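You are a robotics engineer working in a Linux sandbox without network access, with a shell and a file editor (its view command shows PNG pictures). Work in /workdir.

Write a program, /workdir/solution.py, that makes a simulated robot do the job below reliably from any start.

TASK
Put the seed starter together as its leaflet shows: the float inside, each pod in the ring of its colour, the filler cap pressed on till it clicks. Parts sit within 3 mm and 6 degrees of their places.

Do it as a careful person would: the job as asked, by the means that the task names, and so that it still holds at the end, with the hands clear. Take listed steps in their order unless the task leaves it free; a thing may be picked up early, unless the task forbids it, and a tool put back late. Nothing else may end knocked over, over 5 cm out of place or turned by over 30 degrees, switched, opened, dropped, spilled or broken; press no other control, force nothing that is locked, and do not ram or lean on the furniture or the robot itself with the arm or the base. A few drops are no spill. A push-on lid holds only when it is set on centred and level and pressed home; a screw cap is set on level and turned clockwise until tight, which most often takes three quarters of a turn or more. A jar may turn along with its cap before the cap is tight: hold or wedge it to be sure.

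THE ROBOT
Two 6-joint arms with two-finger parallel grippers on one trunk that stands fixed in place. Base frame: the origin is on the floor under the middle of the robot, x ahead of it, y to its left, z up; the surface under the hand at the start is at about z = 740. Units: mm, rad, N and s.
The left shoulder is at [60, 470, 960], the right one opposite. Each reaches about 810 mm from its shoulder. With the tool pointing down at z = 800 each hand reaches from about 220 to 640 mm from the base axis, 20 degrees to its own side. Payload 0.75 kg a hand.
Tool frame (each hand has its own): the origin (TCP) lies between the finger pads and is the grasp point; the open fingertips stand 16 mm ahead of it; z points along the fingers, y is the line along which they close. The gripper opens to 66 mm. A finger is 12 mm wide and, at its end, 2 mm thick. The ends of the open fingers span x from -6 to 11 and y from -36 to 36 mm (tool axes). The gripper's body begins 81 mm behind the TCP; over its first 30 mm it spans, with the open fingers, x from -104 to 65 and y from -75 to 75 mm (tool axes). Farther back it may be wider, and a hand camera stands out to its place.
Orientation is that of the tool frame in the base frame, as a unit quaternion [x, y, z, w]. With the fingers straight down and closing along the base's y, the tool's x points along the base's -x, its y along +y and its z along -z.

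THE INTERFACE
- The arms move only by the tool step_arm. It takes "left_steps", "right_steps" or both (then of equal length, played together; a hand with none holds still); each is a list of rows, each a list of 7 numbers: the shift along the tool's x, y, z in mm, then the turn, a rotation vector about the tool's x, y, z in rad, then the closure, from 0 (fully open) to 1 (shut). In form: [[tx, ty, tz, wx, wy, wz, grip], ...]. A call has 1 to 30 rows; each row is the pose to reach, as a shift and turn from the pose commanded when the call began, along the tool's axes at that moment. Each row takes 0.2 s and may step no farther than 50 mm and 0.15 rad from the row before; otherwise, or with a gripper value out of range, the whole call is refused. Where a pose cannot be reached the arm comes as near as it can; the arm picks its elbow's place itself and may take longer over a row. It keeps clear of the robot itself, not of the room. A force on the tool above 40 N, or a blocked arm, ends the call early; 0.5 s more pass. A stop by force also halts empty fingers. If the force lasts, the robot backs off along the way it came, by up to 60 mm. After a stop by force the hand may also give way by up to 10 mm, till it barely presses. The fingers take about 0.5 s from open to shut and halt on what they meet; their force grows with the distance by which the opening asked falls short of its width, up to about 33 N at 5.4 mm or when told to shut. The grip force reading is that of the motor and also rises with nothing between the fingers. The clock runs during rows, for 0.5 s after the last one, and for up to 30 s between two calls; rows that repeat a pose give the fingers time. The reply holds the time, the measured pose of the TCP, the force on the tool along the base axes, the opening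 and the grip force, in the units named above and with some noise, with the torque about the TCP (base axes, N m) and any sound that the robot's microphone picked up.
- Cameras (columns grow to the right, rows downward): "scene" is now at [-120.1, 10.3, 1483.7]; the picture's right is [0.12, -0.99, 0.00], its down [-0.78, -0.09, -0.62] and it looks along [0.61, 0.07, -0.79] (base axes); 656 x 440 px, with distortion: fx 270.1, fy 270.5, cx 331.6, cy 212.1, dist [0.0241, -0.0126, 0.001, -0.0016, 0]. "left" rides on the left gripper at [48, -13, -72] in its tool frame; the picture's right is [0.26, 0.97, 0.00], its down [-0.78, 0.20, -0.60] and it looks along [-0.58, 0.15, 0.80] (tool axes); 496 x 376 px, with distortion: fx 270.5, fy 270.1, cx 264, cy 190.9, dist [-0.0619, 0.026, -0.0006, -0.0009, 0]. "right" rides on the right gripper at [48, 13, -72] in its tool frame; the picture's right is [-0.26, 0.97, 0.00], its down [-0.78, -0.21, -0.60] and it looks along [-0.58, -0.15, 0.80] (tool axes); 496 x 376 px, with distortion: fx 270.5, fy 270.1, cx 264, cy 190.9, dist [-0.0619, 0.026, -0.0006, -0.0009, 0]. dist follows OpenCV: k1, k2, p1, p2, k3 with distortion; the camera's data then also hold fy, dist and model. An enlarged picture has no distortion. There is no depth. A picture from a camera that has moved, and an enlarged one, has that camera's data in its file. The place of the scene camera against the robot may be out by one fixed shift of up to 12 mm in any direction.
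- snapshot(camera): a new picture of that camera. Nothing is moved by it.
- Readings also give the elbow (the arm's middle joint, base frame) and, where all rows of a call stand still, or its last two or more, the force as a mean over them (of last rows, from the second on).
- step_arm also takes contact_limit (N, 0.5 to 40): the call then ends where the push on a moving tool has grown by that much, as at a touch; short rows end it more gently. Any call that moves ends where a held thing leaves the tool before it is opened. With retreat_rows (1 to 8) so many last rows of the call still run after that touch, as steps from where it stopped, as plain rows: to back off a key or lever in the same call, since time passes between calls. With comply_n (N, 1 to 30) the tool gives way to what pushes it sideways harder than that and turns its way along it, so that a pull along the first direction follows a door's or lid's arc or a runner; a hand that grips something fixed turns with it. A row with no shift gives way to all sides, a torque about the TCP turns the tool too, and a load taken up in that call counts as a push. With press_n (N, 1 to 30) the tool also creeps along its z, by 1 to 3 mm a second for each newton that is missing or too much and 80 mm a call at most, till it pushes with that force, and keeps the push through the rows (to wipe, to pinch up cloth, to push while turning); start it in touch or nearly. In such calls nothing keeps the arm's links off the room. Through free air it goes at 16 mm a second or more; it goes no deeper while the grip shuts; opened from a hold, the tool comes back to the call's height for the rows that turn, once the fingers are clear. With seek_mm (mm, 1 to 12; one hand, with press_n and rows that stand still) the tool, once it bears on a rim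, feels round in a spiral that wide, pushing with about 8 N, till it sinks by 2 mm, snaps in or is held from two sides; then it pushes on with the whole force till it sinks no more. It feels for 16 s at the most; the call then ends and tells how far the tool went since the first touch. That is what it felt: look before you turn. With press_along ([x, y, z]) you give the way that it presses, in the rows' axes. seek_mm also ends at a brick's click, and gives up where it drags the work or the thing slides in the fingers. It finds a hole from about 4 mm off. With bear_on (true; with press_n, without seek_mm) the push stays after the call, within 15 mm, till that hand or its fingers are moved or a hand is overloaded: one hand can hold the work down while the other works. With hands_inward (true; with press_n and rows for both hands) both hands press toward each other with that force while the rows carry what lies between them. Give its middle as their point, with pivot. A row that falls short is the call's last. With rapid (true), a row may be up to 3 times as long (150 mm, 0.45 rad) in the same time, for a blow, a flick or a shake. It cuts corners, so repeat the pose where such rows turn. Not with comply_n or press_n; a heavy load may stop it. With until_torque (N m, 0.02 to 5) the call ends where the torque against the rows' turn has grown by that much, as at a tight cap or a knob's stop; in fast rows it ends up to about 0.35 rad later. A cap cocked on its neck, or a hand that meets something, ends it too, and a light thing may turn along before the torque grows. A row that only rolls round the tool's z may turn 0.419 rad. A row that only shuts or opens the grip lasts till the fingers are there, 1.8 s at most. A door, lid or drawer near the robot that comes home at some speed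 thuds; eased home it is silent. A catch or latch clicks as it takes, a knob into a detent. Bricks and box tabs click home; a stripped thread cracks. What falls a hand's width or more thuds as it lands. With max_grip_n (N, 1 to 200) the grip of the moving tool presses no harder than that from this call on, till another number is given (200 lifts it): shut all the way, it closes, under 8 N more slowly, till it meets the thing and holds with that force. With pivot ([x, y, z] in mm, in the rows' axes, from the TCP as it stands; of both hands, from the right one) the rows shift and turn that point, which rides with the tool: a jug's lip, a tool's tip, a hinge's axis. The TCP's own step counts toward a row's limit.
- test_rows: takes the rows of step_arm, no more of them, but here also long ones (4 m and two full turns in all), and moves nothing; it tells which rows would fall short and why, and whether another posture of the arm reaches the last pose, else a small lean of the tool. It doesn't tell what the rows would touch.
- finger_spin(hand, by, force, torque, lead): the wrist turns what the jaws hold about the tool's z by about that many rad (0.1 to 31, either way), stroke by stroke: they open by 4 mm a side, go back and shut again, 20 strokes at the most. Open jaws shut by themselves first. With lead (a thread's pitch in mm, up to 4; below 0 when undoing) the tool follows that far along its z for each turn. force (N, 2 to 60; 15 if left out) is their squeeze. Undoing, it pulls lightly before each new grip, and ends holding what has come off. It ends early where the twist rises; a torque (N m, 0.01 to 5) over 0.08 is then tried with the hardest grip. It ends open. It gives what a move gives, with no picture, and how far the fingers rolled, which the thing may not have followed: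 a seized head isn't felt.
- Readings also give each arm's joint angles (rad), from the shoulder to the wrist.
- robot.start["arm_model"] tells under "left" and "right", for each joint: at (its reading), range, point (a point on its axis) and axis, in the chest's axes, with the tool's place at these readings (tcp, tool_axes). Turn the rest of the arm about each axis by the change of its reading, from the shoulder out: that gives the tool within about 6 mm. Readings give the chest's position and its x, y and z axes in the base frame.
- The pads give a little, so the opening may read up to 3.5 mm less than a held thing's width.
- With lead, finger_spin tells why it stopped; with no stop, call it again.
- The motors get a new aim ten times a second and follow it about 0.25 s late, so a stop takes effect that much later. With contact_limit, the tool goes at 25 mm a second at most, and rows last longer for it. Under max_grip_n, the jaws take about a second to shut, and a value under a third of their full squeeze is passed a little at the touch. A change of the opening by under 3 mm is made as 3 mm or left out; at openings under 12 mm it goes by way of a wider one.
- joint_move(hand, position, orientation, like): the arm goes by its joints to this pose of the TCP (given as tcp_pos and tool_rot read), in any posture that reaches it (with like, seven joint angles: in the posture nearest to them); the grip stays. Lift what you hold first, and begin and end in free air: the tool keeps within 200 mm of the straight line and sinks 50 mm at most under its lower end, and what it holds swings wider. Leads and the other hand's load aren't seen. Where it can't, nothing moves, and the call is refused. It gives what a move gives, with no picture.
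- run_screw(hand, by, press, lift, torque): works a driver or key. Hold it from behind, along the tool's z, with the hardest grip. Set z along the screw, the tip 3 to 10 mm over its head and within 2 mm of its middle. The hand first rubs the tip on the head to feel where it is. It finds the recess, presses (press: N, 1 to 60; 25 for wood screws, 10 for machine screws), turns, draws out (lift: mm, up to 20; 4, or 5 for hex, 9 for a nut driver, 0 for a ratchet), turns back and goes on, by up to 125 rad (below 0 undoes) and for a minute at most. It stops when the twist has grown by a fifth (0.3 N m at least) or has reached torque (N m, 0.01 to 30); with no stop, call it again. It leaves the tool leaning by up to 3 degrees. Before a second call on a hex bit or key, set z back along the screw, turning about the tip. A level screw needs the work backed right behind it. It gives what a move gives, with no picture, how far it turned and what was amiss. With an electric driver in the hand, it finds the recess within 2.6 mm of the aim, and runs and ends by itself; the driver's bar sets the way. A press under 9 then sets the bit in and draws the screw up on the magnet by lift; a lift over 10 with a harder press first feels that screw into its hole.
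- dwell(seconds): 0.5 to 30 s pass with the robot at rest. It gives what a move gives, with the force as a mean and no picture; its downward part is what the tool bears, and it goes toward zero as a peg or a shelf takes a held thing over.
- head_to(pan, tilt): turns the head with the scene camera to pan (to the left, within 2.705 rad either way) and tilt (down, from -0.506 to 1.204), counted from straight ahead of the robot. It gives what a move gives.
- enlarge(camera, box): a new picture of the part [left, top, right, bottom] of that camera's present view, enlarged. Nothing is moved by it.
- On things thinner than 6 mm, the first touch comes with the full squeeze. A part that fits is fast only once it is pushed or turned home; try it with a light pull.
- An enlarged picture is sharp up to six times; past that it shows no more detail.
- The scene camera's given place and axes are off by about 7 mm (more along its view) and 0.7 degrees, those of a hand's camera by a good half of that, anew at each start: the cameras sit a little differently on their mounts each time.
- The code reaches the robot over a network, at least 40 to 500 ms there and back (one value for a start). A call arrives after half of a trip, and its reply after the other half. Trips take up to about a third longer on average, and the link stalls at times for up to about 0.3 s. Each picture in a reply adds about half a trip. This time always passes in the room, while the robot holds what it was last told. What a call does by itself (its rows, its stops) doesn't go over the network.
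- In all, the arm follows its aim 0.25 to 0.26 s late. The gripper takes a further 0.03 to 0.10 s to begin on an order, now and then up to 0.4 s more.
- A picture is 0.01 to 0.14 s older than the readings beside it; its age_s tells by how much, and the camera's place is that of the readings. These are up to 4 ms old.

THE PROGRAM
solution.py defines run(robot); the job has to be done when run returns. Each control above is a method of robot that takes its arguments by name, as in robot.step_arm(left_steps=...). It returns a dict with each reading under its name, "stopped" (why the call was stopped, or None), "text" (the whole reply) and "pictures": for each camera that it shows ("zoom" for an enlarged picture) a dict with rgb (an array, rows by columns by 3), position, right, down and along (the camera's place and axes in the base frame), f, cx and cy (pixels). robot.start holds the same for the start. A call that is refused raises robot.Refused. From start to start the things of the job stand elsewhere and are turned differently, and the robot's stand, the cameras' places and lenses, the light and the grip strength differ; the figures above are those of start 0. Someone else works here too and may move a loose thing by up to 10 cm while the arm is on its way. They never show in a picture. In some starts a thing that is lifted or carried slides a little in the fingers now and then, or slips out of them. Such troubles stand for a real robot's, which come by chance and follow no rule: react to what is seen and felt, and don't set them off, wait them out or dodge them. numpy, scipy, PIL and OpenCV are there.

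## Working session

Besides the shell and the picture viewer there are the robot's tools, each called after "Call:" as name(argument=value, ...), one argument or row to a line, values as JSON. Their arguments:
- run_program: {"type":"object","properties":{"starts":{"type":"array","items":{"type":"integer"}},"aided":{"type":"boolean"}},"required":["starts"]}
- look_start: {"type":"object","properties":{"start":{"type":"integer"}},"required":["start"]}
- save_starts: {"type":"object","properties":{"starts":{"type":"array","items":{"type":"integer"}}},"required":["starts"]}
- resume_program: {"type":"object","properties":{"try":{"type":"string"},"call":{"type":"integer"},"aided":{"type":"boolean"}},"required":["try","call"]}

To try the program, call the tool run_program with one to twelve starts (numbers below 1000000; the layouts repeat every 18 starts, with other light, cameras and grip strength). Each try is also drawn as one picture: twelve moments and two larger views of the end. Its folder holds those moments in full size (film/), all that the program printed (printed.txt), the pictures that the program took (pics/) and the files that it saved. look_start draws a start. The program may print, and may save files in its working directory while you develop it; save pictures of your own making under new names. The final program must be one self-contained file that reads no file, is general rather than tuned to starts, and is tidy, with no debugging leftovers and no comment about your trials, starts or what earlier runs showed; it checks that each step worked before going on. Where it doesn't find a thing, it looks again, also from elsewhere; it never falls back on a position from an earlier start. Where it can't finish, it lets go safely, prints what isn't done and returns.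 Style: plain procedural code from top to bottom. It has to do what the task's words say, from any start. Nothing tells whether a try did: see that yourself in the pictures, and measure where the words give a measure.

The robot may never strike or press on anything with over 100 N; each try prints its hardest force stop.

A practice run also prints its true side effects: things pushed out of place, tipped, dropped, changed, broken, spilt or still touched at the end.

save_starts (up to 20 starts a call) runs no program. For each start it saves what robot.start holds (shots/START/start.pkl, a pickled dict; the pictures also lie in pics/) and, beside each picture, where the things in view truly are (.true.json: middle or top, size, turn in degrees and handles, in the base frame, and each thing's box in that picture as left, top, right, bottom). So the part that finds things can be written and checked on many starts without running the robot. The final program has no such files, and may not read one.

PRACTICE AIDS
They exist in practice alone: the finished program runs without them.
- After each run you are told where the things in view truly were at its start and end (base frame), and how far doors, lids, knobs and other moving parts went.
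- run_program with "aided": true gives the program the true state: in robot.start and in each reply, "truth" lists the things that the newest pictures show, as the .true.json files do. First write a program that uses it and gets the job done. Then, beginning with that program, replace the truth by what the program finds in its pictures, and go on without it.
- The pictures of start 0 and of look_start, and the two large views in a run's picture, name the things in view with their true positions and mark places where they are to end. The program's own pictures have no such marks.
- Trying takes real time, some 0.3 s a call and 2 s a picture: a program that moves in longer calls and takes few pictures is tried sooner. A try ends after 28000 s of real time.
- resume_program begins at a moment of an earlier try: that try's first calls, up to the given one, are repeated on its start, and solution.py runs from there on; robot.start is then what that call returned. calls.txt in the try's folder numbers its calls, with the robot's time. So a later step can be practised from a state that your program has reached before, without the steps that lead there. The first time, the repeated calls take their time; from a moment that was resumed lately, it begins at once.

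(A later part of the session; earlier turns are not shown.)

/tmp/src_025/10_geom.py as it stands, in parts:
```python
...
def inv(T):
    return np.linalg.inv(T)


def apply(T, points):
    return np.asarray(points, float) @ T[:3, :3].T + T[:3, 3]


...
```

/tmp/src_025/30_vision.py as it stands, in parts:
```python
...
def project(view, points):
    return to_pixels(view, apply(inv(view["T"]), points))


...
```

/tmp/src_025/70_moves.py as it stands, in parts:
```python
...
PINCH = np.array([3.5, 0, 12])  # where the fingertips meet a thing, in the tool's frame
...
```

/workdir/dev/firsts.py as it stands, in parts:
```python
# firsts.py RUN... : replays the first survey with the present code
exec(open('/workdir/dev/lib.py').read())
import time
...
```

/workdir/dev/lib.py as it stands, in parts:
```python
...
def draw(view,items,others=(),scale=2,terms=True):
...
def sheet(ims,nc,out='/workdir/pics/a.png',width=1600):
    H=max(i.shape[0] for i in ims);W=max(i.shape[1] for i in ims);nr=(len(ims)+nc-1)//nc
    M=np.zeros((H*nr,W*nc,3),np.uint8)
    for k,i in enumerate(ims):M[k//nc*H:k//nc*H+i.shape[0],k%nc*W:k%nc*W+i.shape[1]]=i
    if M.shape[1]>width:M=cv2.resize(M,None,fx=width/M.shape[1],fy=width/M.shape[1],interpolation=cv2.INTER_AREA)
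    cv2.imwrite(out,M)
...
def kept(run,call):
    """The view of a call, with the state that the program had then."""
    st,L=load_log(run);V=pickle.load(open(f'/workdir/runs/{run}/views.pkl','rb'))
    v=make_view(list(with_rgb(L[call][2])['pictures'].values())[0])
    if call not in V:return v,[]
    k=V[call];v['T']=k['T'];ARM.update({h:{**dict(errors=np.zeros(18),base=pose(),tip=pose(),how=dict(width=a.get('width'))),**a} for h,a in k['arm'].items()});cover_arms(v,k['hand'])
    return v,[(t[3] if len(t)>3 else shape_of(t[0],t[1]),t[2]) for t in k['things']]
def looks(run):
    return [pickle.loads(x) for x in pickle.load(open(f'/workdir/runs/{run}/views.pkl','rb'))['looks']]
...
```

```bash
cd /workdir; awk -F'[][ ]' '$2>=621 && $2<=866' runs/025_start51/notes.txt | grep -v "settle\|locate\|assembly.*False" | cut -c1-200 | head -130
```

```text
[621 700s] state 621
[621 700s] ===== post
[621 700s] plan post [650.9 -433.2 745.7] [419.7 14.0 778.5] 5.12 right 0 40.00
[621 700s] travel right [607.2 -434.6 948.1] height 948.13 spare 0 (199 29)
[623 705s] look_at post [0.8 -0.2 0.5 -0.1 -0.3 -0.0] [0.7 -0.1 -0.1 0.0 0.2 0.2] ((0.90 165) (0.00 0))
[625 706s] look_at post [0.9 -0.2 -0.1 -0.1 -0.2 0.2] [-1.6 0.4 0.0 0.0 0.1 -2.6] ((0.94 191) (0.00 0))
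[629 709s] look_at post [1.2 -0.3 0.1 -0.1 -0.3 0.2] [-1.5 0.5 -0.0 0.0 0.2 -2.8] ((0.87 199) (0.00 0))
[632 713s] shut post 21.40 24.00
[634 714s] travel left [387.2 189.4 887.6] height 887.58 spare 0 (254 49)
[635 718s] travel right [416.0 13.3 1012.7] height 962.21 spare 0 (10 33)
[639 723s]   slides (88 105 62 86 64 53 66 66 48 91 74 105 68)
[639 723s] observe [-0.6 3.1 0.4 0.1 0.2 0.9] [1.7 -0.4 -0.1 0.0 0.0 2.8] [-0.0 -0.0 0.0 -0.0 -0.0 -0.0] ((0.83 165) (1.00 63) (0.78 62) (0.00 0) (0.75 1365) (0.70 340))
[646 730s]   slides (125)
[646 730s] observe [0.7 1.9 0.4 0.1 0.0 0.4] [0.5 -0.1 -0.0 -0.0 0.0 0.8] [0.0 -0.0 0.0 0.0 -0.0 0.0] ((0.86 172) (0.91 49) (0.76 69) (0.00 0) (0.75 1358) (0.69 329))
[646 730s] lined [-0.2 0.4 1.3 -0.2 0.2 3.3]
[654 737s]   slides (107)
[654 737s] observe [1.2 0.5 1.1 0.1 -0.2 0.0] [-0.8 0.2 -0.1 0.1 0.3 0.2] [0.0 0.0 0.0 0.0 -0.0 0.0] ((0.86 173) (0.89 50) (0.74 69) (0.00 0) (0.75 1364) (0.68 332))
[654 737s] lined [-0.5 -0.3 -1.4 0.6 0.5 2.3]
[662 744s]   slides (108 88 82 88 64 70 64 63 62 51 75 62 92 77)
[662 744s] observe [1.3 0.5 -0.1 -0.0 -0.1 0.3] [0.3 0.1 -0.3 0.0 -0.2 0.9] [-0.0 -0.0 0.1 -0.0 -0.0 -0.0] ((0.83 165) (0.95 53) (0.73 66) (0.00 0) (0.76 1395) (0.68 328))
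[662 744s] lined [2.1 1.7 0.1 1.5 -0.0 0.2]
[666 748s]   slides (109)
[666 748s] observe [1.2 0.5 0.3 0.1 -0.2 0.0] [-0.8 0.3 -0.1 0.1 0.2 0.1] [-0.0 0.0 0.0 0.0 -0.0 0.0] ((0.89 179) (0.85 47) (0.77 70) (0.00 0) (0.76 1385) (0.68 335))
[666 748s] lined [0.2 -0.2 -0.4 0.6 0.2 2.4]
[667 752s] enter (3.26 37.80 0.84) [3.1 8.2 5.3]
[668 756s] wiggled (3.57 36.12 1.90) [-2.8 -8.0 7.6]
[671 756s]   slides (122)
[671 756s] observe [1.4 0.6 -1.9 -0.0 -0.2 -0.2] [0.4 -0.2 -0.1 -0.1 -0.1 -0.7] [-0.0 -0.0 0.1 0.0 -0.0 -0.0] ((0.86 173) (0.98 49) (0.72 64) (0.00 0) (0.75 1374) (0.68 331))
[671 756s] entered (1.98 34.60 2.25)
[676 761s]   slides (125)
[676 761s] observe [1.7 0.1 0.3 -0.2 -0.2 -0.1] [0.4 -0.1 -0.0 -0.0 -0.1 -0.2] [0.0 -0.0 0.0 0.0 -0.0 -0.0] ((0.88 175) (0.95 57) (0.55 50) (0.00 0) (0.75 1368) (0.68 340))
[676 761s] lined [-0.2 0.2 -3.1 0.7 -0.1 -0.6]
[677 765s] enter (3.78 38.38 0.82) [2.0 7.9 6.0]
[678 769s] wiggled (3.78 37.79 1.55) [-4.0 -7.9 7.7]
[681 769s]   slides (114 98 78 97 70 68 60 66 58 49 74 60 61 79)
[681 769s] observe [0.4 0.6 -2.5 -0.1 -0.0 -0.5] [0.9 -0.4 0.0 -0.1 -0.3 -1.3] [-0.0 -0.0 0.0 0.0 -0.0 -0.0] ((0.82 171) (1.00 62) (0.84 77) (0.00 0) (0.76 1402) (0.69 333))
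[681 769s] entered (2.54 35.56 2.52)
[688 776s]   slides (121)
[688 776s] observe [0.4 0.1 1.0 0.0 -0.1 -0.6] [0.8 -0.4 0.0 -0.1 -0.3 -1.4] [0.0 0.0 -0.0 0.0 -0.0 0.0] ((0.83 173) (0.91 53) (0.79 72) (0.00 0) (0.75 1382) (0.67 328))
[688 776s] lined [0.2 -0.0 -1.7 0.3 0.6 0.1]
[689 780s] enter (8.37 37.78 1.52) [1.5 5.0 12.7]
[690 784s] wiggled (4.43 36.99 1.60) [-1.4 -2.7 8.3]
[693 784s]   slides (115)
[693 784s] observe [0.3 0.1 -2.0 -0.2 -0.1 -0.4] [1.3 -0.5 -0.1 -0.2 -0.5 -1.5] [-0.0 -0.1 0.0 -0.0 0.0 -0.0] ((0.82 164) (0.98 61) (0.74 68) (0.00 0) (0.76 1383) (0.66 317))
[693 784s] entered (3.44 35.87 1.85)
[698 788s]   slides (116)
[698 788s] observe [2.3 -0.6 0.9 -0.2 -0.2 0.6] [-0.2 0.4 0.0 0.1 0.1 1.5] [0.0 -0.0 -0.0 -0.0 -0.0 -0.0] ((0.86 169) (0.92 55) (0.93 83) (0.00 0) (0.75 1375) (0.68 330))
[698 788s] lined [-1.1 -0.3 -0.5 -0.5 0.1 -3.1]
[703 792s]   slides (113)
[703 792s] observe [0.8 0.2 1.1 -0.1 -0.1 -0.3] [0.8 -0.3 -0.0 -0.1 -0.3 -0.9] [0.0 0.0 -0.0 0.0 0.0 0.0] ((0.85 170) (0.94 58) (0.65 58) (0.00 0) (0.76 1382) (0.69 333))
[703 792s] lined [0.4 1.1 1.4 -0.6 -0.4 1.2]
[704 796s] enter (3.26 36.79 0.95) [0.1 0.8 8.4]
[705 800s] wiggled (2.55 36.21 1.73) [-1.3 -5.2 7.8]
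[708 800s]   slides (112 95 69 96 49 70 65 61 53 61 52 77 64 72 83)
[708 800s] observe [1.8 0.3 -1.5 0.1 -0.4 -0.2] [1.4 -0.3 -0.1 -0.1 -0.5 -0.7] [-0.0 -0.1 0.1 0.0 -0.0 -0.0] ((0.83 164) (0.86 55) (0.72 65) (0.00 0) (0.75 1371) (0.68 336))
[708 800s] entered (1.39 34.45 1.05)
[716 806s]   slides (110 94 77 94 70 64 82 60 49 77 70 69 79)
[716 806s] observe [3.1 0.0 1.0 -0.2 -0.4 0.8] [-0.7 0.7 0.1 0.3 0.2 3.1] [-0.0 -0.0 0.0 -0.0 -0.0 -0.0] ((0.82 165) (0.97 61) (0.96 85) (0.00 0) (0.75 1374) (0.67 328))
[716 806s] lined [0.1 -0.6 -1.6 -0.1 -0.5 -4.7]
[725 814s]   slides (114 95 58 97 53 76 56 66 62 49 96 70 45 45 93 84)
[725 814s] observe [1.1 0.9 -0.1 0.2 -0.3 -0.1] [0.7 -0.2 -0.0 -0.1 -0.2 -0.6] [0.0 0.0 -0.0 0.0 0.0 0.0] ((0.85 168) (0.92 59) (0.81 73) (0.00 0) (0.76 1378) (0.67 334))
[725 814s] lined [1.5 -1.1 -1.2 -0.6 0.0 4.1]
[733 822s]   slides (113)
[733 822s] observe [3.0 0.6 -0.7 -0.1 -0.3 0.7] [-0.4 0.4 0.0 0.1 0.1 1.7] [-0.0 -0.1 0.0 -0.0 0.0 -0.0] ((0.83 165) (0.96 60) (0.74 66) (0.00 0) (0.75 1372) (0.66 318))
[733 822s] lined [-1.9 -0.5 3.0 1.0 0.2 -1.8]
[741 829s]   slides (109 92 60 68 73 70 62 51 60 48 89 70 93 82)
[741 829s] observe [0.2 1.7 -5.4 0.1 -0.1 0.1] [0.2 0.0 -0.1 0.0 -0.1 0.1] [-0.1 -0.0 0.1 0.0 -0.0 0.0] ((0.82 162) (0.90 64) (0.72 66) (0.00 0) (0.76 1389) (0.66 325))
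[741 829s] lined [2.6 -0.2 6.2 0.2 -0.4 2.4]
[748 836s]   slides (113)
[748 836s] observe [2.8 -0.0 1.1 -0.2 -0.2 0.6] [0.1 0.3 -0.0 0.1 -0.2 2.0] [-0.0 -0.0 0.0 -0.0 -0.0 -0.0] ((0.85 168) (0.95 54) (0.64 57) (0.00 0) (0.74 1369) (0.69 337))
[748 836s] lined [-3.1 -1.4 -8.1 -0.5 0.6 -2.1]
[752 840s]   slides (113 92 53 79 73 63 71 49 58 59 47 91 69 51 89 82)
[752 840s] observe [0.9 0.4 1.3 0.1 -0.1 -0.1] [0.2 -0.2 -0.0 -0.1 -0.0 -0.9] [0.1 -0.0 -0.0 0.0 -0.0 -0.0] ((0.85 165) (0.91 58) (0.53 48) (0.00 0) (0.75 1369) (0.68 329))
[752 840s] lined [0.6 -0.8 -0.2 -0.5 -0.1 2.6]
[753 844s] enter (4.76 35.32 1.25) [3.3 9.0 3.6]
[754 849s] wiggled (2.61 34.53 1.75) [-3.0 -7.3 5.7]
[757 849s]   slides (115)
[757 849s] observe [1.1 0.5 -0.1 0.1 -0.3 -0.3] [1.2 -0.3 -0.2 -0.1 -0.5 -0.7] [0.0 -0.0 0.0 0.0 -0.0 0.0] ((0.86 170) (0.91 59) (0.71 63) (0.00 0) (0.75 1376) (0.68 335))
[757 849s] entered (1.65 34.77 2.07)
[763 853s]   slides (117)
[763 853s] observe [1.1 0.6 1.1 0.1 -0.1 -0.4] [0.7 -0.3 -0.1 -0.1 -0.2 -0.9] [0.0 0.0 -0.0 0.0 0.0 0.0] ((0.88 171) (0.94 60) (0.74 67) (0.00 0) (0.76 1390) (0.69 329))
[763 853s] lined [-0.4 -1.1 -1.4 -0.2 -0.2 0.5]
[764 857s] enter (3.40 38.69 1.12) [3.8 9.2 5.1]
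[765 861s] wiggled (3.56 38.21 1.13) [-3.2 -7.8 6.4]
[768 861s]   slides (119)
[768 861s] observe [0.2 0.4 -2.3 -0.1 -0.1 -0.4] [1.3 -0.4 -0.2 -0.2 -0.5 -1.3] [-0.0 -0.1 0.0 0.0 -0.0 -0.0] ((0.87 168) (0.97 64) (0.75 67) (0.00 0) (0.76 1398) (0.68 330))
[768 861s] entered (2.50 35.68 1.33)
[769 865s] SETBACK the post does not go in
[770 867s] travel left [456.6 466.4 1044.4] height 886.41 spare 0 (45 249)
[771 871s] travel right [455.4 -471.1 1046.7] height 1019.46 spare 0 (34 164)
[778 875s] state 778
[778 875s] ===== post
[778 875s] travel left [387.0 189.4 888.1] height 888.06 spare 0 (250 47)
[779 881s] travel right [419.2 14.5 1010.9] height 1010.89 spare 0 (167 33)
[783 885s]   slides (116)
[783 885s] observe [-1.4 -0.1 0.8 0.1 0.2 -0.1] [-0.3 0.0 0.0 0.0 0.1 0.1] [0.0 0.0 -0.1 -0.0 0.0 0.0] ((0.90 174) (0.94 68) (0.92 71) (0.00 0) (0.75 1375) (0.71 362))
[789 890s]   slides (115)
[789 890s] observe [0.5 0.4 -0.5 -0.1 -0.0 -0.1] [-0.7 0.2 0.0 0.1 0.2 0.2] [0.0 -0.0 0.0 -0.0 -0.0 -0.0] ((0.89 173) (0.86 55) (0.67 59) (0.00 0) (0.75 1371) (0.67 328))
[789 890s] lined [-0.9 -0.6 2.3 -0.0 0.0 -0.2]
[790 893s] enter (3.19 33.30 0.66) [2.2 5.2 3.2]
[791 898s] wiggled (2.02 32.74 1.56) [-3.8 -8.2 6.2]
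[794 898s]   slides (112)
[794 898s] observe [-0.6 -0.0 -1.0 0.2 -0.2 -0.2] [-1.3 0.4 -0.0 0.1 0.3 -0.1] [-0.0 0.0 -0.0 0.0 0.0 0.0] ((0.90 173) (0.94 62) (0.71 53) (0.00 0) (0.75 1381) (0.68 335))
[794 898s] entered (1.72 32.30 1.33)
[795 901s] down (15.33 28.05 3.31) [3.1 1.0 19.4]
[798 901s]   slides (30 49 66 46 49 53 41 78 64 86)
[798 901s] observe [0.1 0.1 -0.0 0.0 0.2 -0.2] [0.0 -0.2 0.0 -0.1 0.0 -0.9] [-0.0 -0.0 -0.0 -0.0 0.0 -0.0] ((0.97 141) (1.00 45) (0.82 59) (0.00 0) (0.75 1395) (0.69 332))
[798 901s] seen 0.93 32.77 4.17
[799 909s] down (3.72 29.80 2.76) [-1.5 -5.2 6.8]
[802 909s]   slides (75)
[802 909s] observe [0.1 0.4 0.0 0.3 0.1 0.6] [-4.3 1.1 -0.0 0.5 2.1 1.6] [-0.0 -0.0 -0.0 -0.0 -0.0 -0.0] ((0.96 144) (0.86 30) (0.89 63) (0.00 0) (0.74 1371) (0.67 321))
[802 909s] seen 0.64 30.58 3.13
[803 916s] down (7.15 20.08 2.49) [-0.9 -5.6 0.7]
[806 916s]   slides (101)
[806 916s] observe [-0.8 1.4 0.0 0.3 0.1 0.1] [-0.2 0.1 -0.0 0.0 0.1 0.1] [0.0 0.0 -0.0 -0.0 0.0 0.0] ((0.91 140) (0.97 28) (0.89 58) (0.00 0) (0.74 1386) (0.69 329))
[806 916s] seen 0.55 19.92 2.40
[806 916s] SETBACK the post does not go home
[807 920s] travel left [456.9 467.5 1045.2] height 886.99 spare 0 (47 250)
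[808 924s] travel right [458.1 -471.1 1046.1] height 991.13 spare 0 (19 172)
[815 929s] state 815
[815 929s] ===== post
[815 929s] travel left [386.9 189.4 888.0] height 887.96 spare 0 (250 47)
[816 935s] travel right [419.7 13.8 1006.0] height 1005.97 spare 0 (176 33)
[820 939s]   slides (66 85 76 82 59 78 47 74 50 64 49 59 65 74 80)
[820 939s] observe [-1.9 -0.3 0.6 -0.1 0.3 0.4] [0.8 -0.2 -0.1 -0.0 0.0 1.7] [0.0 0.0 -0.0 -0.0 -0.0 -0.0] ((0.88 150) (0.66 39) (0.94 72) (0.00 0) (0.74 1371) (0.69 343))
[829 947s]   slides (118)
[829 947s] observe [-2.5 0.4 0.5 -0.4 0.4 -0.1] [-0.9 0.2 -0.0 0.0 0.3 -0.5] [0.0 -0.0 -0.0 -0.0 0.0 -0.0] ((0.91 156) (0.98 58) (0.95 82) (0.00 0) (0.74 1370) (0.67 325))
[829 947s] lined [-1.1 0.7 -2.3 0.2 -0.1 0.9]
[837 954s]   slides (127)
[837 954s] observe [-2.2 0.2 0.5 0.3 0.4 0.2] [-0.2 -0.0 -0.0 0.0 0.2 0.8] [0.1 0.0 -0.0 -0.0 0.0 -0.0] ((0.93 159) (0.98 60) (0.94 82) (0.00 0) (0.76 1384) (0.69 330))
```

```bash
cd /workdir; cat > /tmp/c1.py <<'E'
exec(open('/workdir/dev/lib.py').read())
run=sys.argv[1];ims=[]
for c in sys.argv[2:]:
    v,items=kept(run,int(c))
    V=pickle.load(open(f'/workdir/runs/{run}/views.pkl','rb'))[int(c)]
    tank=[t[2] for t in V['things'] if t[0]=='tank'][0]
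    p=project(v,apply(tank,(104,0,80)))
    sc=5;im=draw(v,items,scale=sc);a=(p*sc).astype(int);h=220
    im=cv2.copyMakeBorder(im,h,h,h,h,0)[a[1]:a[1]+2*h,a[0]:a[0]+2*h].copy()
    cv2.putText(im,c,(5,25),0,0.8,(0,255,255),2);ims.append(im)
sheet(ims,4,width=1800)
E
python3 /tmp/c1.py 025_start51 665 670 675 680 692 707 756 767 793 797 805 663
```

```text
(no output)
```

View /workdir/pics/a.png

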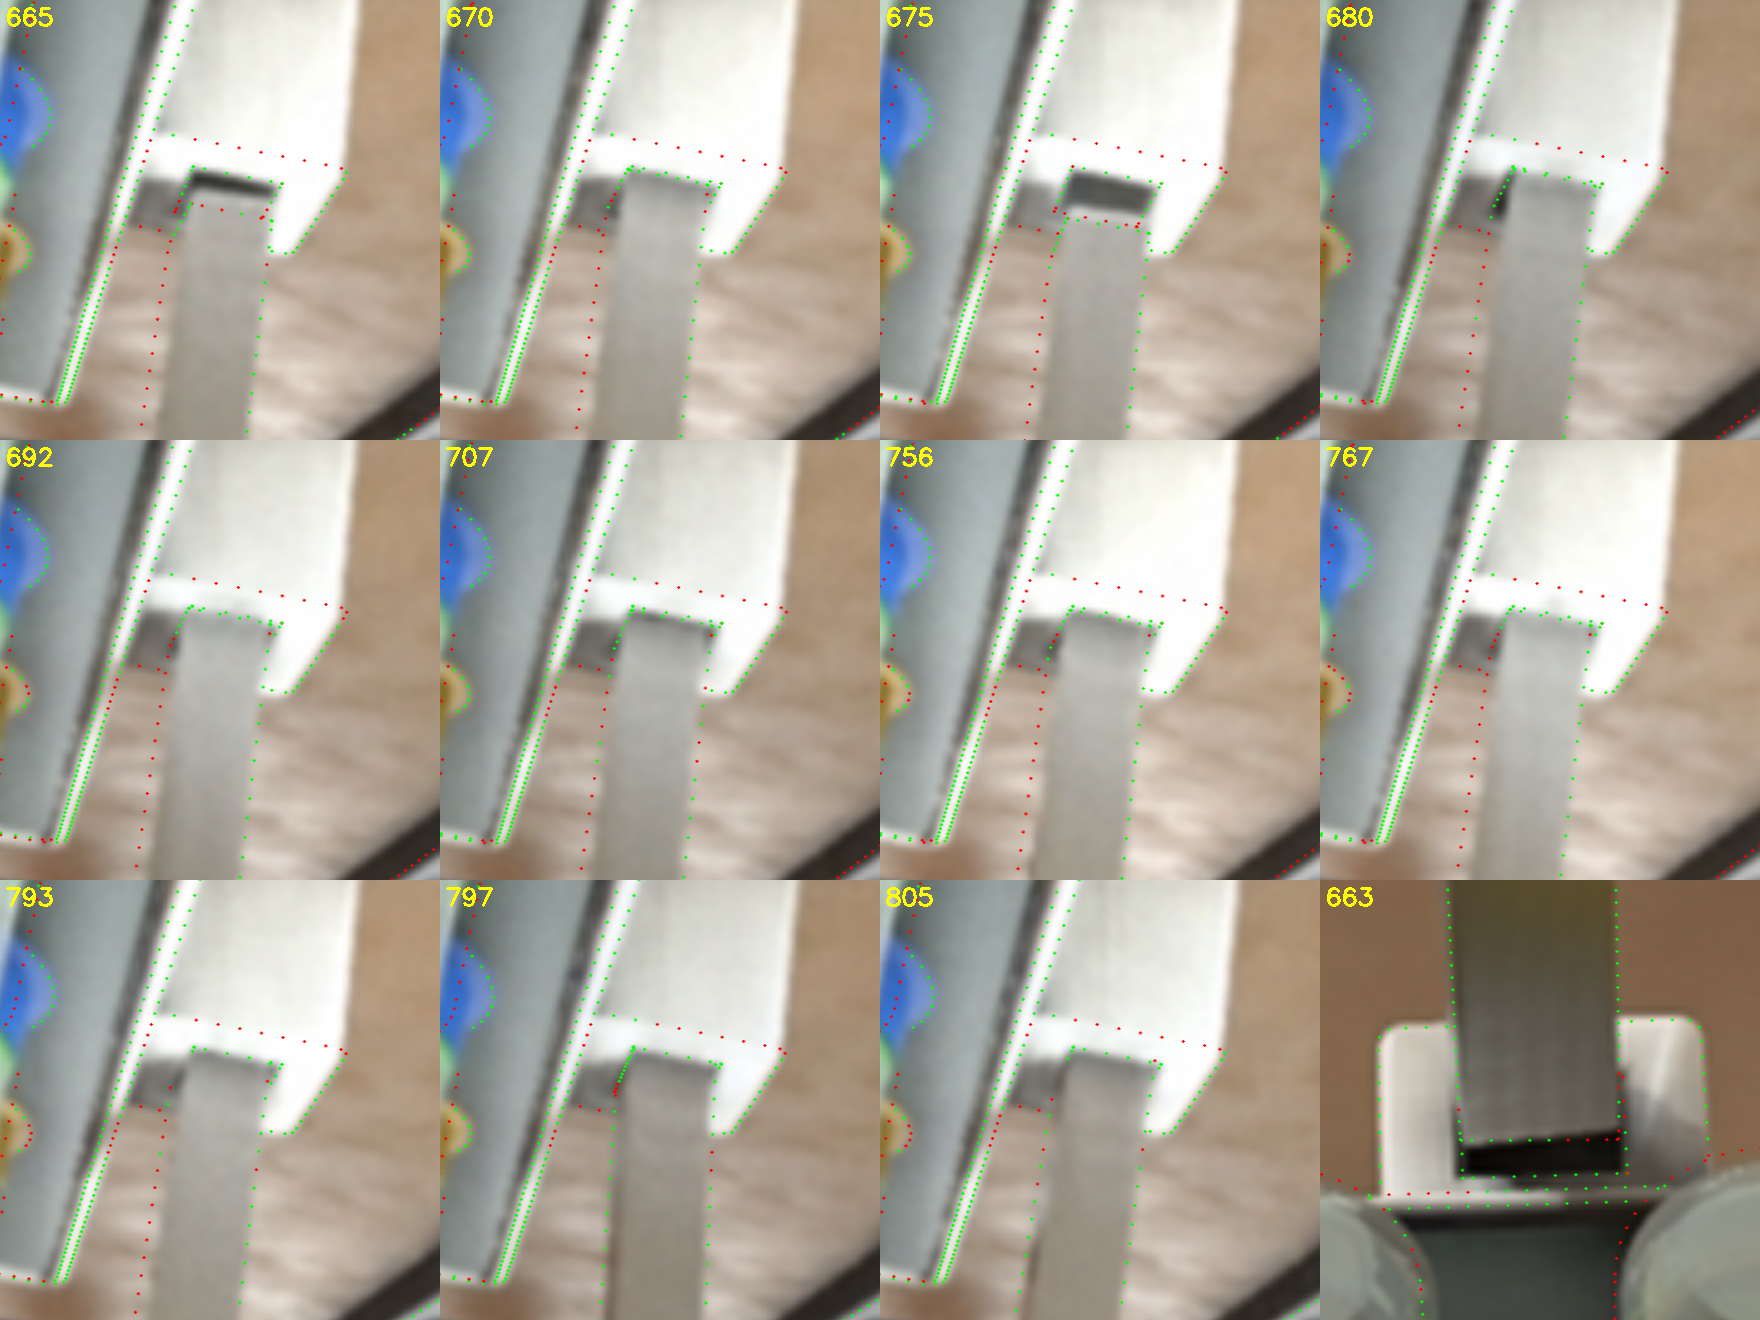

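```bash
cd /workdir; cat > /tmp/c2.py <<'E'
exec(open('/workdir/dev/lib.py').read())
import os
kind=sys.argv[1]
for run in sorted(os.listdir('runs')):
    if run[:3] not in sys.argv[2:]:continue
    line=''
    for s in looks(run):
        if s['name']!='observe':continue
        a=s['arm'][s['hand']]
        if a['held'] is None or s['things'][a['held']]['kind']!=kind:continue
        H=a['hold'];R=H[:3,:3]
        # closing axis in the thing's frame
        n=R[1];k=np.argmax(np.abs(n));n=n*np.sign(n[k])
        o=[i for i in range(3) if i!=k]
        y=apply(H,a['how']['point'])[1]
        line+=' [%.1f %.1f|%.1f]'%(np.degrees(n[o[0]]),np.degrees(n[o[1]]),y)
    print(run,line[:330])
E
python3 /tmp/c2.py post 024 025; python3 /tmp/c2.py lamp 025 024; python3 /tmp/c2.py deck 025
```

```text
024_start27 
024_start41  [-1.3 -0.3|0.0] [-1.9 0.0|-0.3] [-0.6 -0.1|-0.3] [-1.9 -0.1|-0.3]
024_start42  [-1.3 0.9|0.0] [-3.2 0.4|-0.6] [-4.4 0.4|-0.7] [-3.3 0.6|-0.2]
024_start43  [0.0 -0.3|-0.0] [-1.5 -0.5|-0.1] [-1.4 -0.4|-0.0] [-1.2 -0.5|0.0]
024_start48  [-0.6 0.5|0.0] [-1.3 0.1|-0.7] [-1.5 0.1|-0.7] [-1.6 0.0|-0.6]
024_start49  [-0.4 0.6|0.0] [-1.3 0.3|-0.3] [-0.6 0.2|-0.2] [-1.3 0.3|-0.2] [-1.2 0.4|-0.1]
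024_start50  [1.9 -0.8|0.0] [1.7 -0.5|0.2] [1.8 -0.5|0.1] [1.9 -0.5|0.1] [1.2 -0.8|-0.8]
024_start51 
024_start52  [-1.2 0.7|0.0] [-1.3 0.3|-0.5] [-1.2 0.2|-0.5] [-1.0 0.2|-0.5] [-1.1 0.0|-0.2]
024_start53  [-1.5 1.0|0.0] [-1.3 0.3|-0.4] [-0.8 -0.3|-0.8] [-0.8 -0.5|-0.7] [-1.0 -0.8|-0.7] [-0.7 0.1|-0.0] [0.5 0.2|0.0] [0.3 0.2|-0.0] [0.2 0.2|-0.1] [-0.5 1.9|-0.7] [-0.9 0.7|-0.1] [-1.3 0.7|-0.2] [-0.3 0.3|-0.1] [0.1 0.3|0.0] [0.6 0.4|0.1] [0.2 0.3|0.1] [-0.8 1.5|-0.0] [-0.4 0.7|-0.1] [-0.9 0.6|-0.2] [-0.5 0.1|-0.1] [1.3 0.3|0.6] [-0
024_start54  [-1.9 -0.5|0.0] [-1.9 -0.7|-0.3] [-2.2 -0.6|-0.3] [-1.9 -0.6|-0.3] [-2.4 -0.6|-0.3] [-2.4 -0.6|-0.3] [-2.1 -0.1|-0.2]
024_start55  [-0.7 0.9|0.0] [-0.9 0.5|-0.1] [-1.1 0.4|-0.1] [-1.0 0.4|-0.1]
025_start27  [0.9 -1.4|0.0] [-1.1 -0.7|-1.5] [-1.4 -0.7|-1.4] [-5.1 -0.6|-0.9] [-3.0 1.6|-0.0]
025_start41  [-0.8 0.0|-0.0] [-1.2 -0.3|-0.1] [-1.4 -0.4|-0.2] [-1.4 -0.3|-0.1] [-0.8 -0.2|-0.1]
025_start51  [-1.5 1.0|0.0] [-2.8 0.1|-1.7] [-4.8 0.1|-1.3] [-6.1 0.0|-1.1] [-5.4 0.0|-1.1] [-6.1 -0.0|-1.0] [-7.0 0.6|-0.7] [-6.6 0.5|-0.7] [-7.7 0.2|-1.0] [-7.9 0.2|-1.0] [-8.4 -0.4|-1.1] [-5.5 -0.8|-0.9] [-7.4 -0.6|-1.1] [-7.3 0.2|-0.8] [-3.5 -0.2|-0.5] [-6.7 0.1|-0.8] [-4.8 -0.1|-0.6] [-6.2 -0.0|-0.7] [-4.4 -0.1|-0.5] [-6.4 -0.1|-0.8] [
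025_start53  [-0.2 1.1|0.0] [-0.7 0.6|-0.6] [-2.5 0.4|-0.4] [-3.1 0.3|-0.4] [-2.6 0.3|-0.3] [-3.4 0.3|-0.4]
025_start56  [-0.4 0.5|0.0] [-0.7 0.6|-0.5] [-0.8 0.5|-0.4] [-1.5 0.4|-0.2]
025_start57  [0.3 0.1|0.0] [-0.7 0.5|-0.3] [-0.4 0.5|-0.3] [-0.7 0.3|-0.3]
025_start58  [0.6 0.1|0.0] [-0.8 -0.2|-0.1] [-1.1 -0.2|-0.0] [-2.0 -0.2|-0.1]
025_start59  [0.1 -0.1|-0.0] [-0.5 -0.3|-0.1] [-0.6 -0.3|-0.1] [-0.9 -0.3|-0.0]
025_start60  [-1.0 1.0|0.0] [-2.7 0.7|-0.3] [-2.4 0.6|-0.2] [-1.3 0.6|-0.1] [-2.2 0.3|-0.1]
025_start61  [-0.6 1.2|0.0] [-0.5 0.6|-0.1] [-1.4 0.6|-0.2] [-1.4 0.5|-0.1]
025_start62  [-0.4 1.2|0.0] [-1.6 -0.4|-0.5] [-1.1 -0.4|-0.5] [-1.1 -0.7|-0.3]
025_start63  [0.7 -1.7|0.0] [-1.1 -0.5|-0.9] [-2.0 -0.5|-0.8] [-1.4 -0.6|-0.2]
024_start27 
024_start41 
024_start42  [-0.3 0.3|0.0] [-0.0 0.2|0.1] [0.0 0.2|0.1] [0.0 0.2|-0.0]
024_start43  [-0.1 0.3|0.0] [-0.2 0.8|0.1] [-0.2 0.8|0.1] [-0.3 0.9|0.0]
024_start48  [-0.5 -0.0|0.0] [-0.2 -0.0|-0.1] [0.1 -0.3|-0.2] [0.0 -0.3|-0.2]
024_start49  [-0.5 0.2|0.0] [-0.3 0.2|0.1] [-0.5 0.4|0.2] [-0.5 0.4|0.2]
024_start50  [0.2 -0.1|-0.0] [-0.2 -0.1|-0.1] [-0.3 -0.0|-0.1] [-0.4 0.2|-0.0]
024_start51 
024_start52  [-0.7 1.1|0.0] [-0.2 0.9|0.2] [-0.3 1.0|0.2] [-0.4 1.1|0.2]
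024_start53  [0.3 0.6|0.0] [0.1 0.5|0.0] [0.1 0.4|-0.0] [0.1 0.4|-0.0] [0.1 0.4|-0.0] [0.1 0.4|0.0] [0.1 0.2|-0.0] [0.0 0.3|0.0] [0.1 0.2|-0.0] [0.1 0.1|-0.0] [0.1 0.2|-0.0] [0.1 0.2|-0.0]
024_start54  [-0.2 -0.0|-0.0] [0.0 -0.1|0.3] [-0.1 0.2|0.4] [-0.2 0.3|0.3]
024_start55  [-0.1 0.2|-0.0] [-0.7 0.4|0.2] [-0.6 0.4|0.2] [-0.7 0.5|0.3]
025_start27  [-0.4 0.6|0.0] [-0.1 0.4|0.2] [-0.3 0.7|0.1] [-0.4 0.8|0.2] [-0.4 0.8|0.2] [-0.4 0.8|0.2] [-0.3 0.7|0.2]
025_start41  [-0.6 0.4|0.0] [-1.1 0.6|0.4] [-0.9 0.5|0.1] [-1.0 0.5|-0.5] [-1.1 0.5|-0.4]
025_start51  [0.8 -0.2|0.0] [0.1 0.0|0.2] [0.2 -0.0|0.2] [0.1 0.1|0.4]
025_start53  [0.4 -0.5|0.0] [0.1 -0.5|-0.0] [-0.1 -0.2|0.1] [0.3 -0.1|-0.0] [0.2 0.1|0.0] [0.1 0.1|0.0] [-0.2 -0.4|-0.0] [-0.0 -0.2|0.0] [0.2 -0.3|-0.1] [0.2 -0.2|-0.0] [0.2 -0.2|-0.1]
025_start56  [-0.3 0.5|-0.0] [-0.3 0.4|0.1] [-0.4 0.5|0.2] [-0.4 0.6|0.2]
025_start57  [0.2 -0.2|-0.0] [0.1 -0.1|-0.0] [0.2 -0.3|-0.1] [-0.1 0.2|0.1] [-0.6 0.3|0.2] [-0.6 0.5|0.0] [-0.8 0.9|0.3] [-0.9 1.0|0.3] [-1.0 1.2|0.3]
025_start58 
025_start59  [-1.2 1.6|0.0] [-1.9 1.6|1.0] [-2.1 1.6|1.5] [-1.1 0.8|0.7] [-0.6 0.2|0.3] [-0.5 0.1|0.2] [-0.5 0.1|0.2] [-0.4 0.9|0.0] [-0.4 0.9|0.1] [-0.4 0.9|0.1] [0.2 -0.1|0.0] [0.1 0.0|0.0] [0.2 -0.1|-0.1] [0.2 -0.2|-0.1] [0.1 -0.1|-0.0] [0.1 -0.1|-0.1] [0.1 -0.1|-0.0] [0.3 -0.3|-0.1] [0.2 -0.2|-0.1] [0.2 -0.2|-0.1] [-0.3 -0.1|0.0] [-0.2 
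025_start60  [0.2 -0.6|0.0] [0.2 -0.5|0.0] [0.1 -0.3|0.1] [-0.3 0.2|0.1]
025_start61  [-0.4 0.3|0.0] [-0.4 0.6|0.1] [-0.4 0.6|0.1] [-0.3 0.5|0.2]
025_start62  [0.6 -0.4|0.0] [0.1 0.2|0.2] [0.1 0.2|0.2] [0.0 0.2|0.3]
025_start63  [0.0 0.3|-0.0] [-0.3 0.5|0.2] [-0.1 0.3|0.2] [-0.1 0.3|0.1] [-0.3 0.5|0.2]
025_start27  [-0.1 -0.1|-0.0] [-0.2 -0.3|-0.1] [-0.2 -0.3|-0.1]
025_start41  [-0.2 0.6|0.0] [-0.2 0.3|-0.1] [-0.2 0.3|-0.1]
025_start51  [-0.2 0.1|-0.0] [-0.1 -0.1|-0.0] [-0.1 -0.4|-0.0] [-0.1 -0.4|-0.1]
025_start53  [-0.2 0.1|0.0] [-0.2 0.0|-0.0] [-0.2 0.0|-0.0] [-0.2 -0.0|-0.0] [0.4 2.7|-0.0]
025_start56  [0.1 0.3|0.0] [-0.1 0.2|-0.1] [-0.1 0.1|-0.0] [-0.2 0.1|-0.1] [-0.2 0.1|-0.0] [-0.2 0.1|-0.1]
025_start57  [-0.2 0.4|-0.0] [-0.2 0.1|-0.1] [-0.2 0.1|-0.1] [-0.2 0.1|-0.1]
025_start58  [0.4 0.3|-0.0] [-0.1 -0.0|-0.1] [-0.1 -0.0|-0.1]
025_start59  [-0.2 0.3|-0.0] [-0.1 0.1|0.0] [-0.1 0.1|-0.0]
025_start60  [-0.0 0.4|-0.0] [0.1 0.3|-0.1] [0.0 0.3|-0.1] [0.0 0.3|-0.1]
025_start61  [-0.1 -0.2|-0.0] [-0.2 -0.1|-0.1] [-0.2 -0.2|-0.1]
025_start62  [-0.0 0.5|0.0] [-0.1 0.2|-0.0] [-0.1 0.2|-0.0]
025_start63  [0.1 0.0|0.0] [-0.0 -0.1|-0.0] [-0.1 -0.1|-0.1] [-0.1 -0.1|-0.0]
```

```bash
cd /workdir; cat > /tmp/c3.py <<'E'
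exec(open('/workdir/dev/lib.py').read())
import os
kind=sys.argv[1]
for run in sorted(os.listdir('runs')):
    if run[:3] not in sys.argv[2:]:continue
    line=''
    for s in looks(run):
        if s['name']!='observe':continue
        a=s['arm'][s['hand']]
        if a['held'] is None or s['things'][a['held']]['kind']!=kind:continue
        H=a['hold'];R=H[:3,:3]
        lean=np.degrees(np.arctan2(R[2,0],-R[2,2]))
        p=apply(inv(H),PINCH)
        line+=' %d:%.0f(%.0f,%.0f)'%(s['call'],lean,p[0],p[2])
    print(run,line[:520])
E
python3 /tmp/c3.py lamp 025 024; awk -F'[][ ]' '$2>=680 && $2<=710' runs/025_start57/notes.txt | grep -v "locate\|assembly.*False" | cut -c1-200; grep "shut lamp" runs/025*/notes.txt
```

```text
024_start27 
024_start41 
024_start42  668:29(50,10) 675:24(50,10) 679:24(49,10) 683:24(49,10)
024_start43  745:28(50,12) 754:28(48,12) 758:28(48,12) 762:28(49,12)
024_start48  651:30(51,11) 657:30(51,10) 661:30(51,10) 665:30(51,10)
024_start49  635:30(50,11) 641:30(50,11) 645:30(50,11) 649:30(50,11)
024_start50  712:30(51,10) 717:30(51,10) 721:30(51,10) 725:30(51,10)
024_start51 
024_start52  678:30(52,11) 683:30(51,11) 687:30(51,11) 691:30(51,11)
024_start53  1217:24(51,11) 1224:22(50,11) 1230:22(50,11) 1238:22(50,11) 1246:22(50,11) 1250:22(50,11) 1260:17(50,10) 1268:17(50,10) 1276:17(50,10) 1283:17(50,10) 1287:17(50,10) 1291:17(50,10)
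024_start54  683:30(52,10) 688:30(51,9) 692:30(51,9) 696:30(51,9)
024_start55  677:31(53,11) 683:31(52,10) 687:31(52,10) 691:30(52,10)
025_start27  755:28(48,10) 761:26(47,10) 765:26(47,10) 774:26(47,10) 781:26(47,10) 785:26(47,10) 789:26(47,10)
025_start41  620:51(58,13) 629:51(61,13) 633:51(62,13) 637:51(62,13) 641:51(62,14)
025_start51  881:30(51,12) 886:29(51,12) 890:29(51,12) 894:29(51,12)
025_start53  678:29(50,10) 683:30(50,10) 687:29(50,10) 694:26(50,10) 698:26(50,10) 702:26(50,10) 706:23(50,10) 743:24(50,12) 748:24(50,12) 752:24(50,12) 756:24(50,12)
025_start56  673:29(51,12) 679:29(50,11) 683:29(50,11) 687:29(50,11)
025_start57  680:30(52,10) 686:30(51,9) 690:30(51,10) 694:30(51,10) 698:26(51,10) 735:31(52,12) 740:30(52,12) 744:30(52,12) 748:30(52,12)
025_start58 
025_start59  687:51(57,13) 696:50(53,13) 700:49(52,14) 708:43(55,13) 716:43(56,13) 724:43(56,13) 728:43(56,13) 768:30(51,11) 773:29(51,11) 777:29(51,11) 820:30(51,11) 828:25(50,11) 832:25(50,11) 840:22(50,11) 848:22(50,11) 856:22(50,11) 860:22(50,11) 869:20(50,11) 877:20(50,11) 881:20(50,11) 924:30(50,11) 933:29(49,9) 937:29(49,9) 941:29(49,9)
025_start60  662:30(50,11) 666:30(50,11) 670:30(50,11) 674:30(50,11)
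025_start61  645:29(50,12) 650:29(50,12) 654:29(50,12) 658:29(50,12)
025_start62  619:30(52,11) 625:30(52,11) 629:30(52,11) 633:30(52,11)
025_start63  702:30(50,11) 711:30(50,11) 718:30(50,10) 722:30(50,10) 726:30(50,10)
[683 778s]   slides (297)
[683 778s] observe [1.2 1.5 2.8 2.1 1.7 -1.8] [-0.2 -0.6 0.3 0.8 0.2 0.5] [1.7 -1.0 0.5 0.2 0.4 0.2] ((0.69 255) (0.35 54) (0.61 71) (0.00 0) (0.80 1313) (0.74 289) (0.00 0) (0.87 19) (0.92 111))
[684 781s]   settle [-0.5 -0.1 4.5 -0.3 -0.4 -0.2]
[685 782s]   settle [-0.3 0.9 -0.1 -0.2 -0.1 0.7]
[686 782s]   settle [-0.4 0.7 -0.7 0.5 -0.0 -0.1]
[689 782s]   slides (304)
[689 782s] observe [0.1 0.1 0.4 0.5 0.7 0.1] [-0.1 -0.7 0.2 0.9 0.2 0.7] [0.6 -0.1 0.0 0.1 0.2 0.0] ((0.75 279) (0.31 52) (0.45 59) (0.00 0) (0.80 1302) (0.70 270) (0.00 0) (0.51 8) (0.93 98))
[689 782s] lined [-0.0 0.2 -0.2 -0.1 -0.5 -0.3]
[690 786s] enter (0.71 17.16 0.59) [4.3 -10.5 0.4]
[693 786s]   slides (300)
[693 786s] observe [0.2 -0.3 -0.1 0.1 0.1 0.2] [-0.0 -0.4 0.0 0.5 0.0 0.4] [-1.2 0.6 -0.6 -0.1 -0.3 -0.1] ((0.80 297) (0.34 58) (0.50 61) (0.00 0) (0.80 1319) (0.73 265) (0.00 0) (0.19 1) (0.88 75))
[693 786s] entered (1.73 16.97 0.77)
[694 789s] down (3.02 8.71 1.93) [2.5 -5.0 10.7]
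[697 789s]   slides (268)
[697 789s] observe [-0.4 -1.1 -1.2 -0.1 0.1 0.2] [0.1 -0.1 -0.1 0.2 -0.0 0.2] [-2.3 3.2 0.3 -1.1 -0.7 0.3] ((0.81 278) (0.30 56) (0.60 69) (0.00 0) (0.79 1202) (0.62 215) (0.00 0) (0.00 0) (0.80 54))
[697 789s] seen 5.55 9.27 2.60
[698 797s] down (6.27 3.18 3.19) [4.1 -3.5 4.2]
[699 797s] assembly [-3.9 0.6 -0.0 0.0 0.0 1.6] 0.38 0.78 2.46 True
[701 797s]   slides (190 175 173 107 163 70 105)
[701 797s] observe [-0.9 0.3 0.0 -0.3 -0.3 0.4] [0.6 0.2 -1.2 0.9 -0.5 0.2] [-1.9 0.3 -1.1 -0.1 -0.6 0.0] ((0.84 270) (0.23 57) (0.64 73) (0.00 0) (0.79 1176) (0.70 242) (0.00 0) (0.00 0) (0.96 51))
[701 797s] seen 3.92 8.35 2.29
[701 797s] SETBACK the lamp has swung in the fingers
[702 803s] travel left [462.4 472.9 1044.0] height 1050.54 spare 0 (15 204)
[703 807s] travel right [474.6 -466.8 1042.2] height 1042.22 spare 0 (182 263)
[710 812s] state 710
[710 812s] ===== lamp
[710 812s] travel left [658.3 363.6 792.0] height 792.00 spare 0 (205 30)
runs/025_start27/notes.txt:[751 933s] shut lamp 27.20 33.10
runs/025_start41/notes.txt:[616 870s] shut lamp 27.40 32.80
runs/025_start51/notes.txt:[877 1004s] shut lamp 27.40 24.20
runs/025_start53/notes.txt:[674 1063s] shut lamp 27.30 33.40
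runs/025_start53/notes.txt:[739 1166s] shut lamp 27.30 32.90
runs/025_start56/notes.txt:[669 743s] shut lamp 27.40 33.00
runs/025_start57/notes.txt:[676 766s] shut lamp 27.40 28.20
runs/025_start57/notes.txt:[731 837s] shut lamp 27.40 28.10
runs/025_start59/notes.txt:[683 981s] shut lamp 27.60 23.10
runs/025_start59/notes.txt:[764 1091s] shut lamp 27.60 23.20
runs/025_start59/notes.txt:[816 1166s] shut lamp 27.60 22.80
runs/025_start59/notes.txt:[920 1290s] shut lamp 27.60 23.00
runs/025_start60/notes.txt:[658 884s] shut lamp 27.40 20.70
runs/025_start61/notes.txt:[641 1060s] shut lamp 27.50 22.90
runs/025_start62/notes.txt:[615 801s] shut lamp 27.30 31.10
runs/025_start63/notes.txt:[698 1031s] shut lamp 27.40 33.00
```

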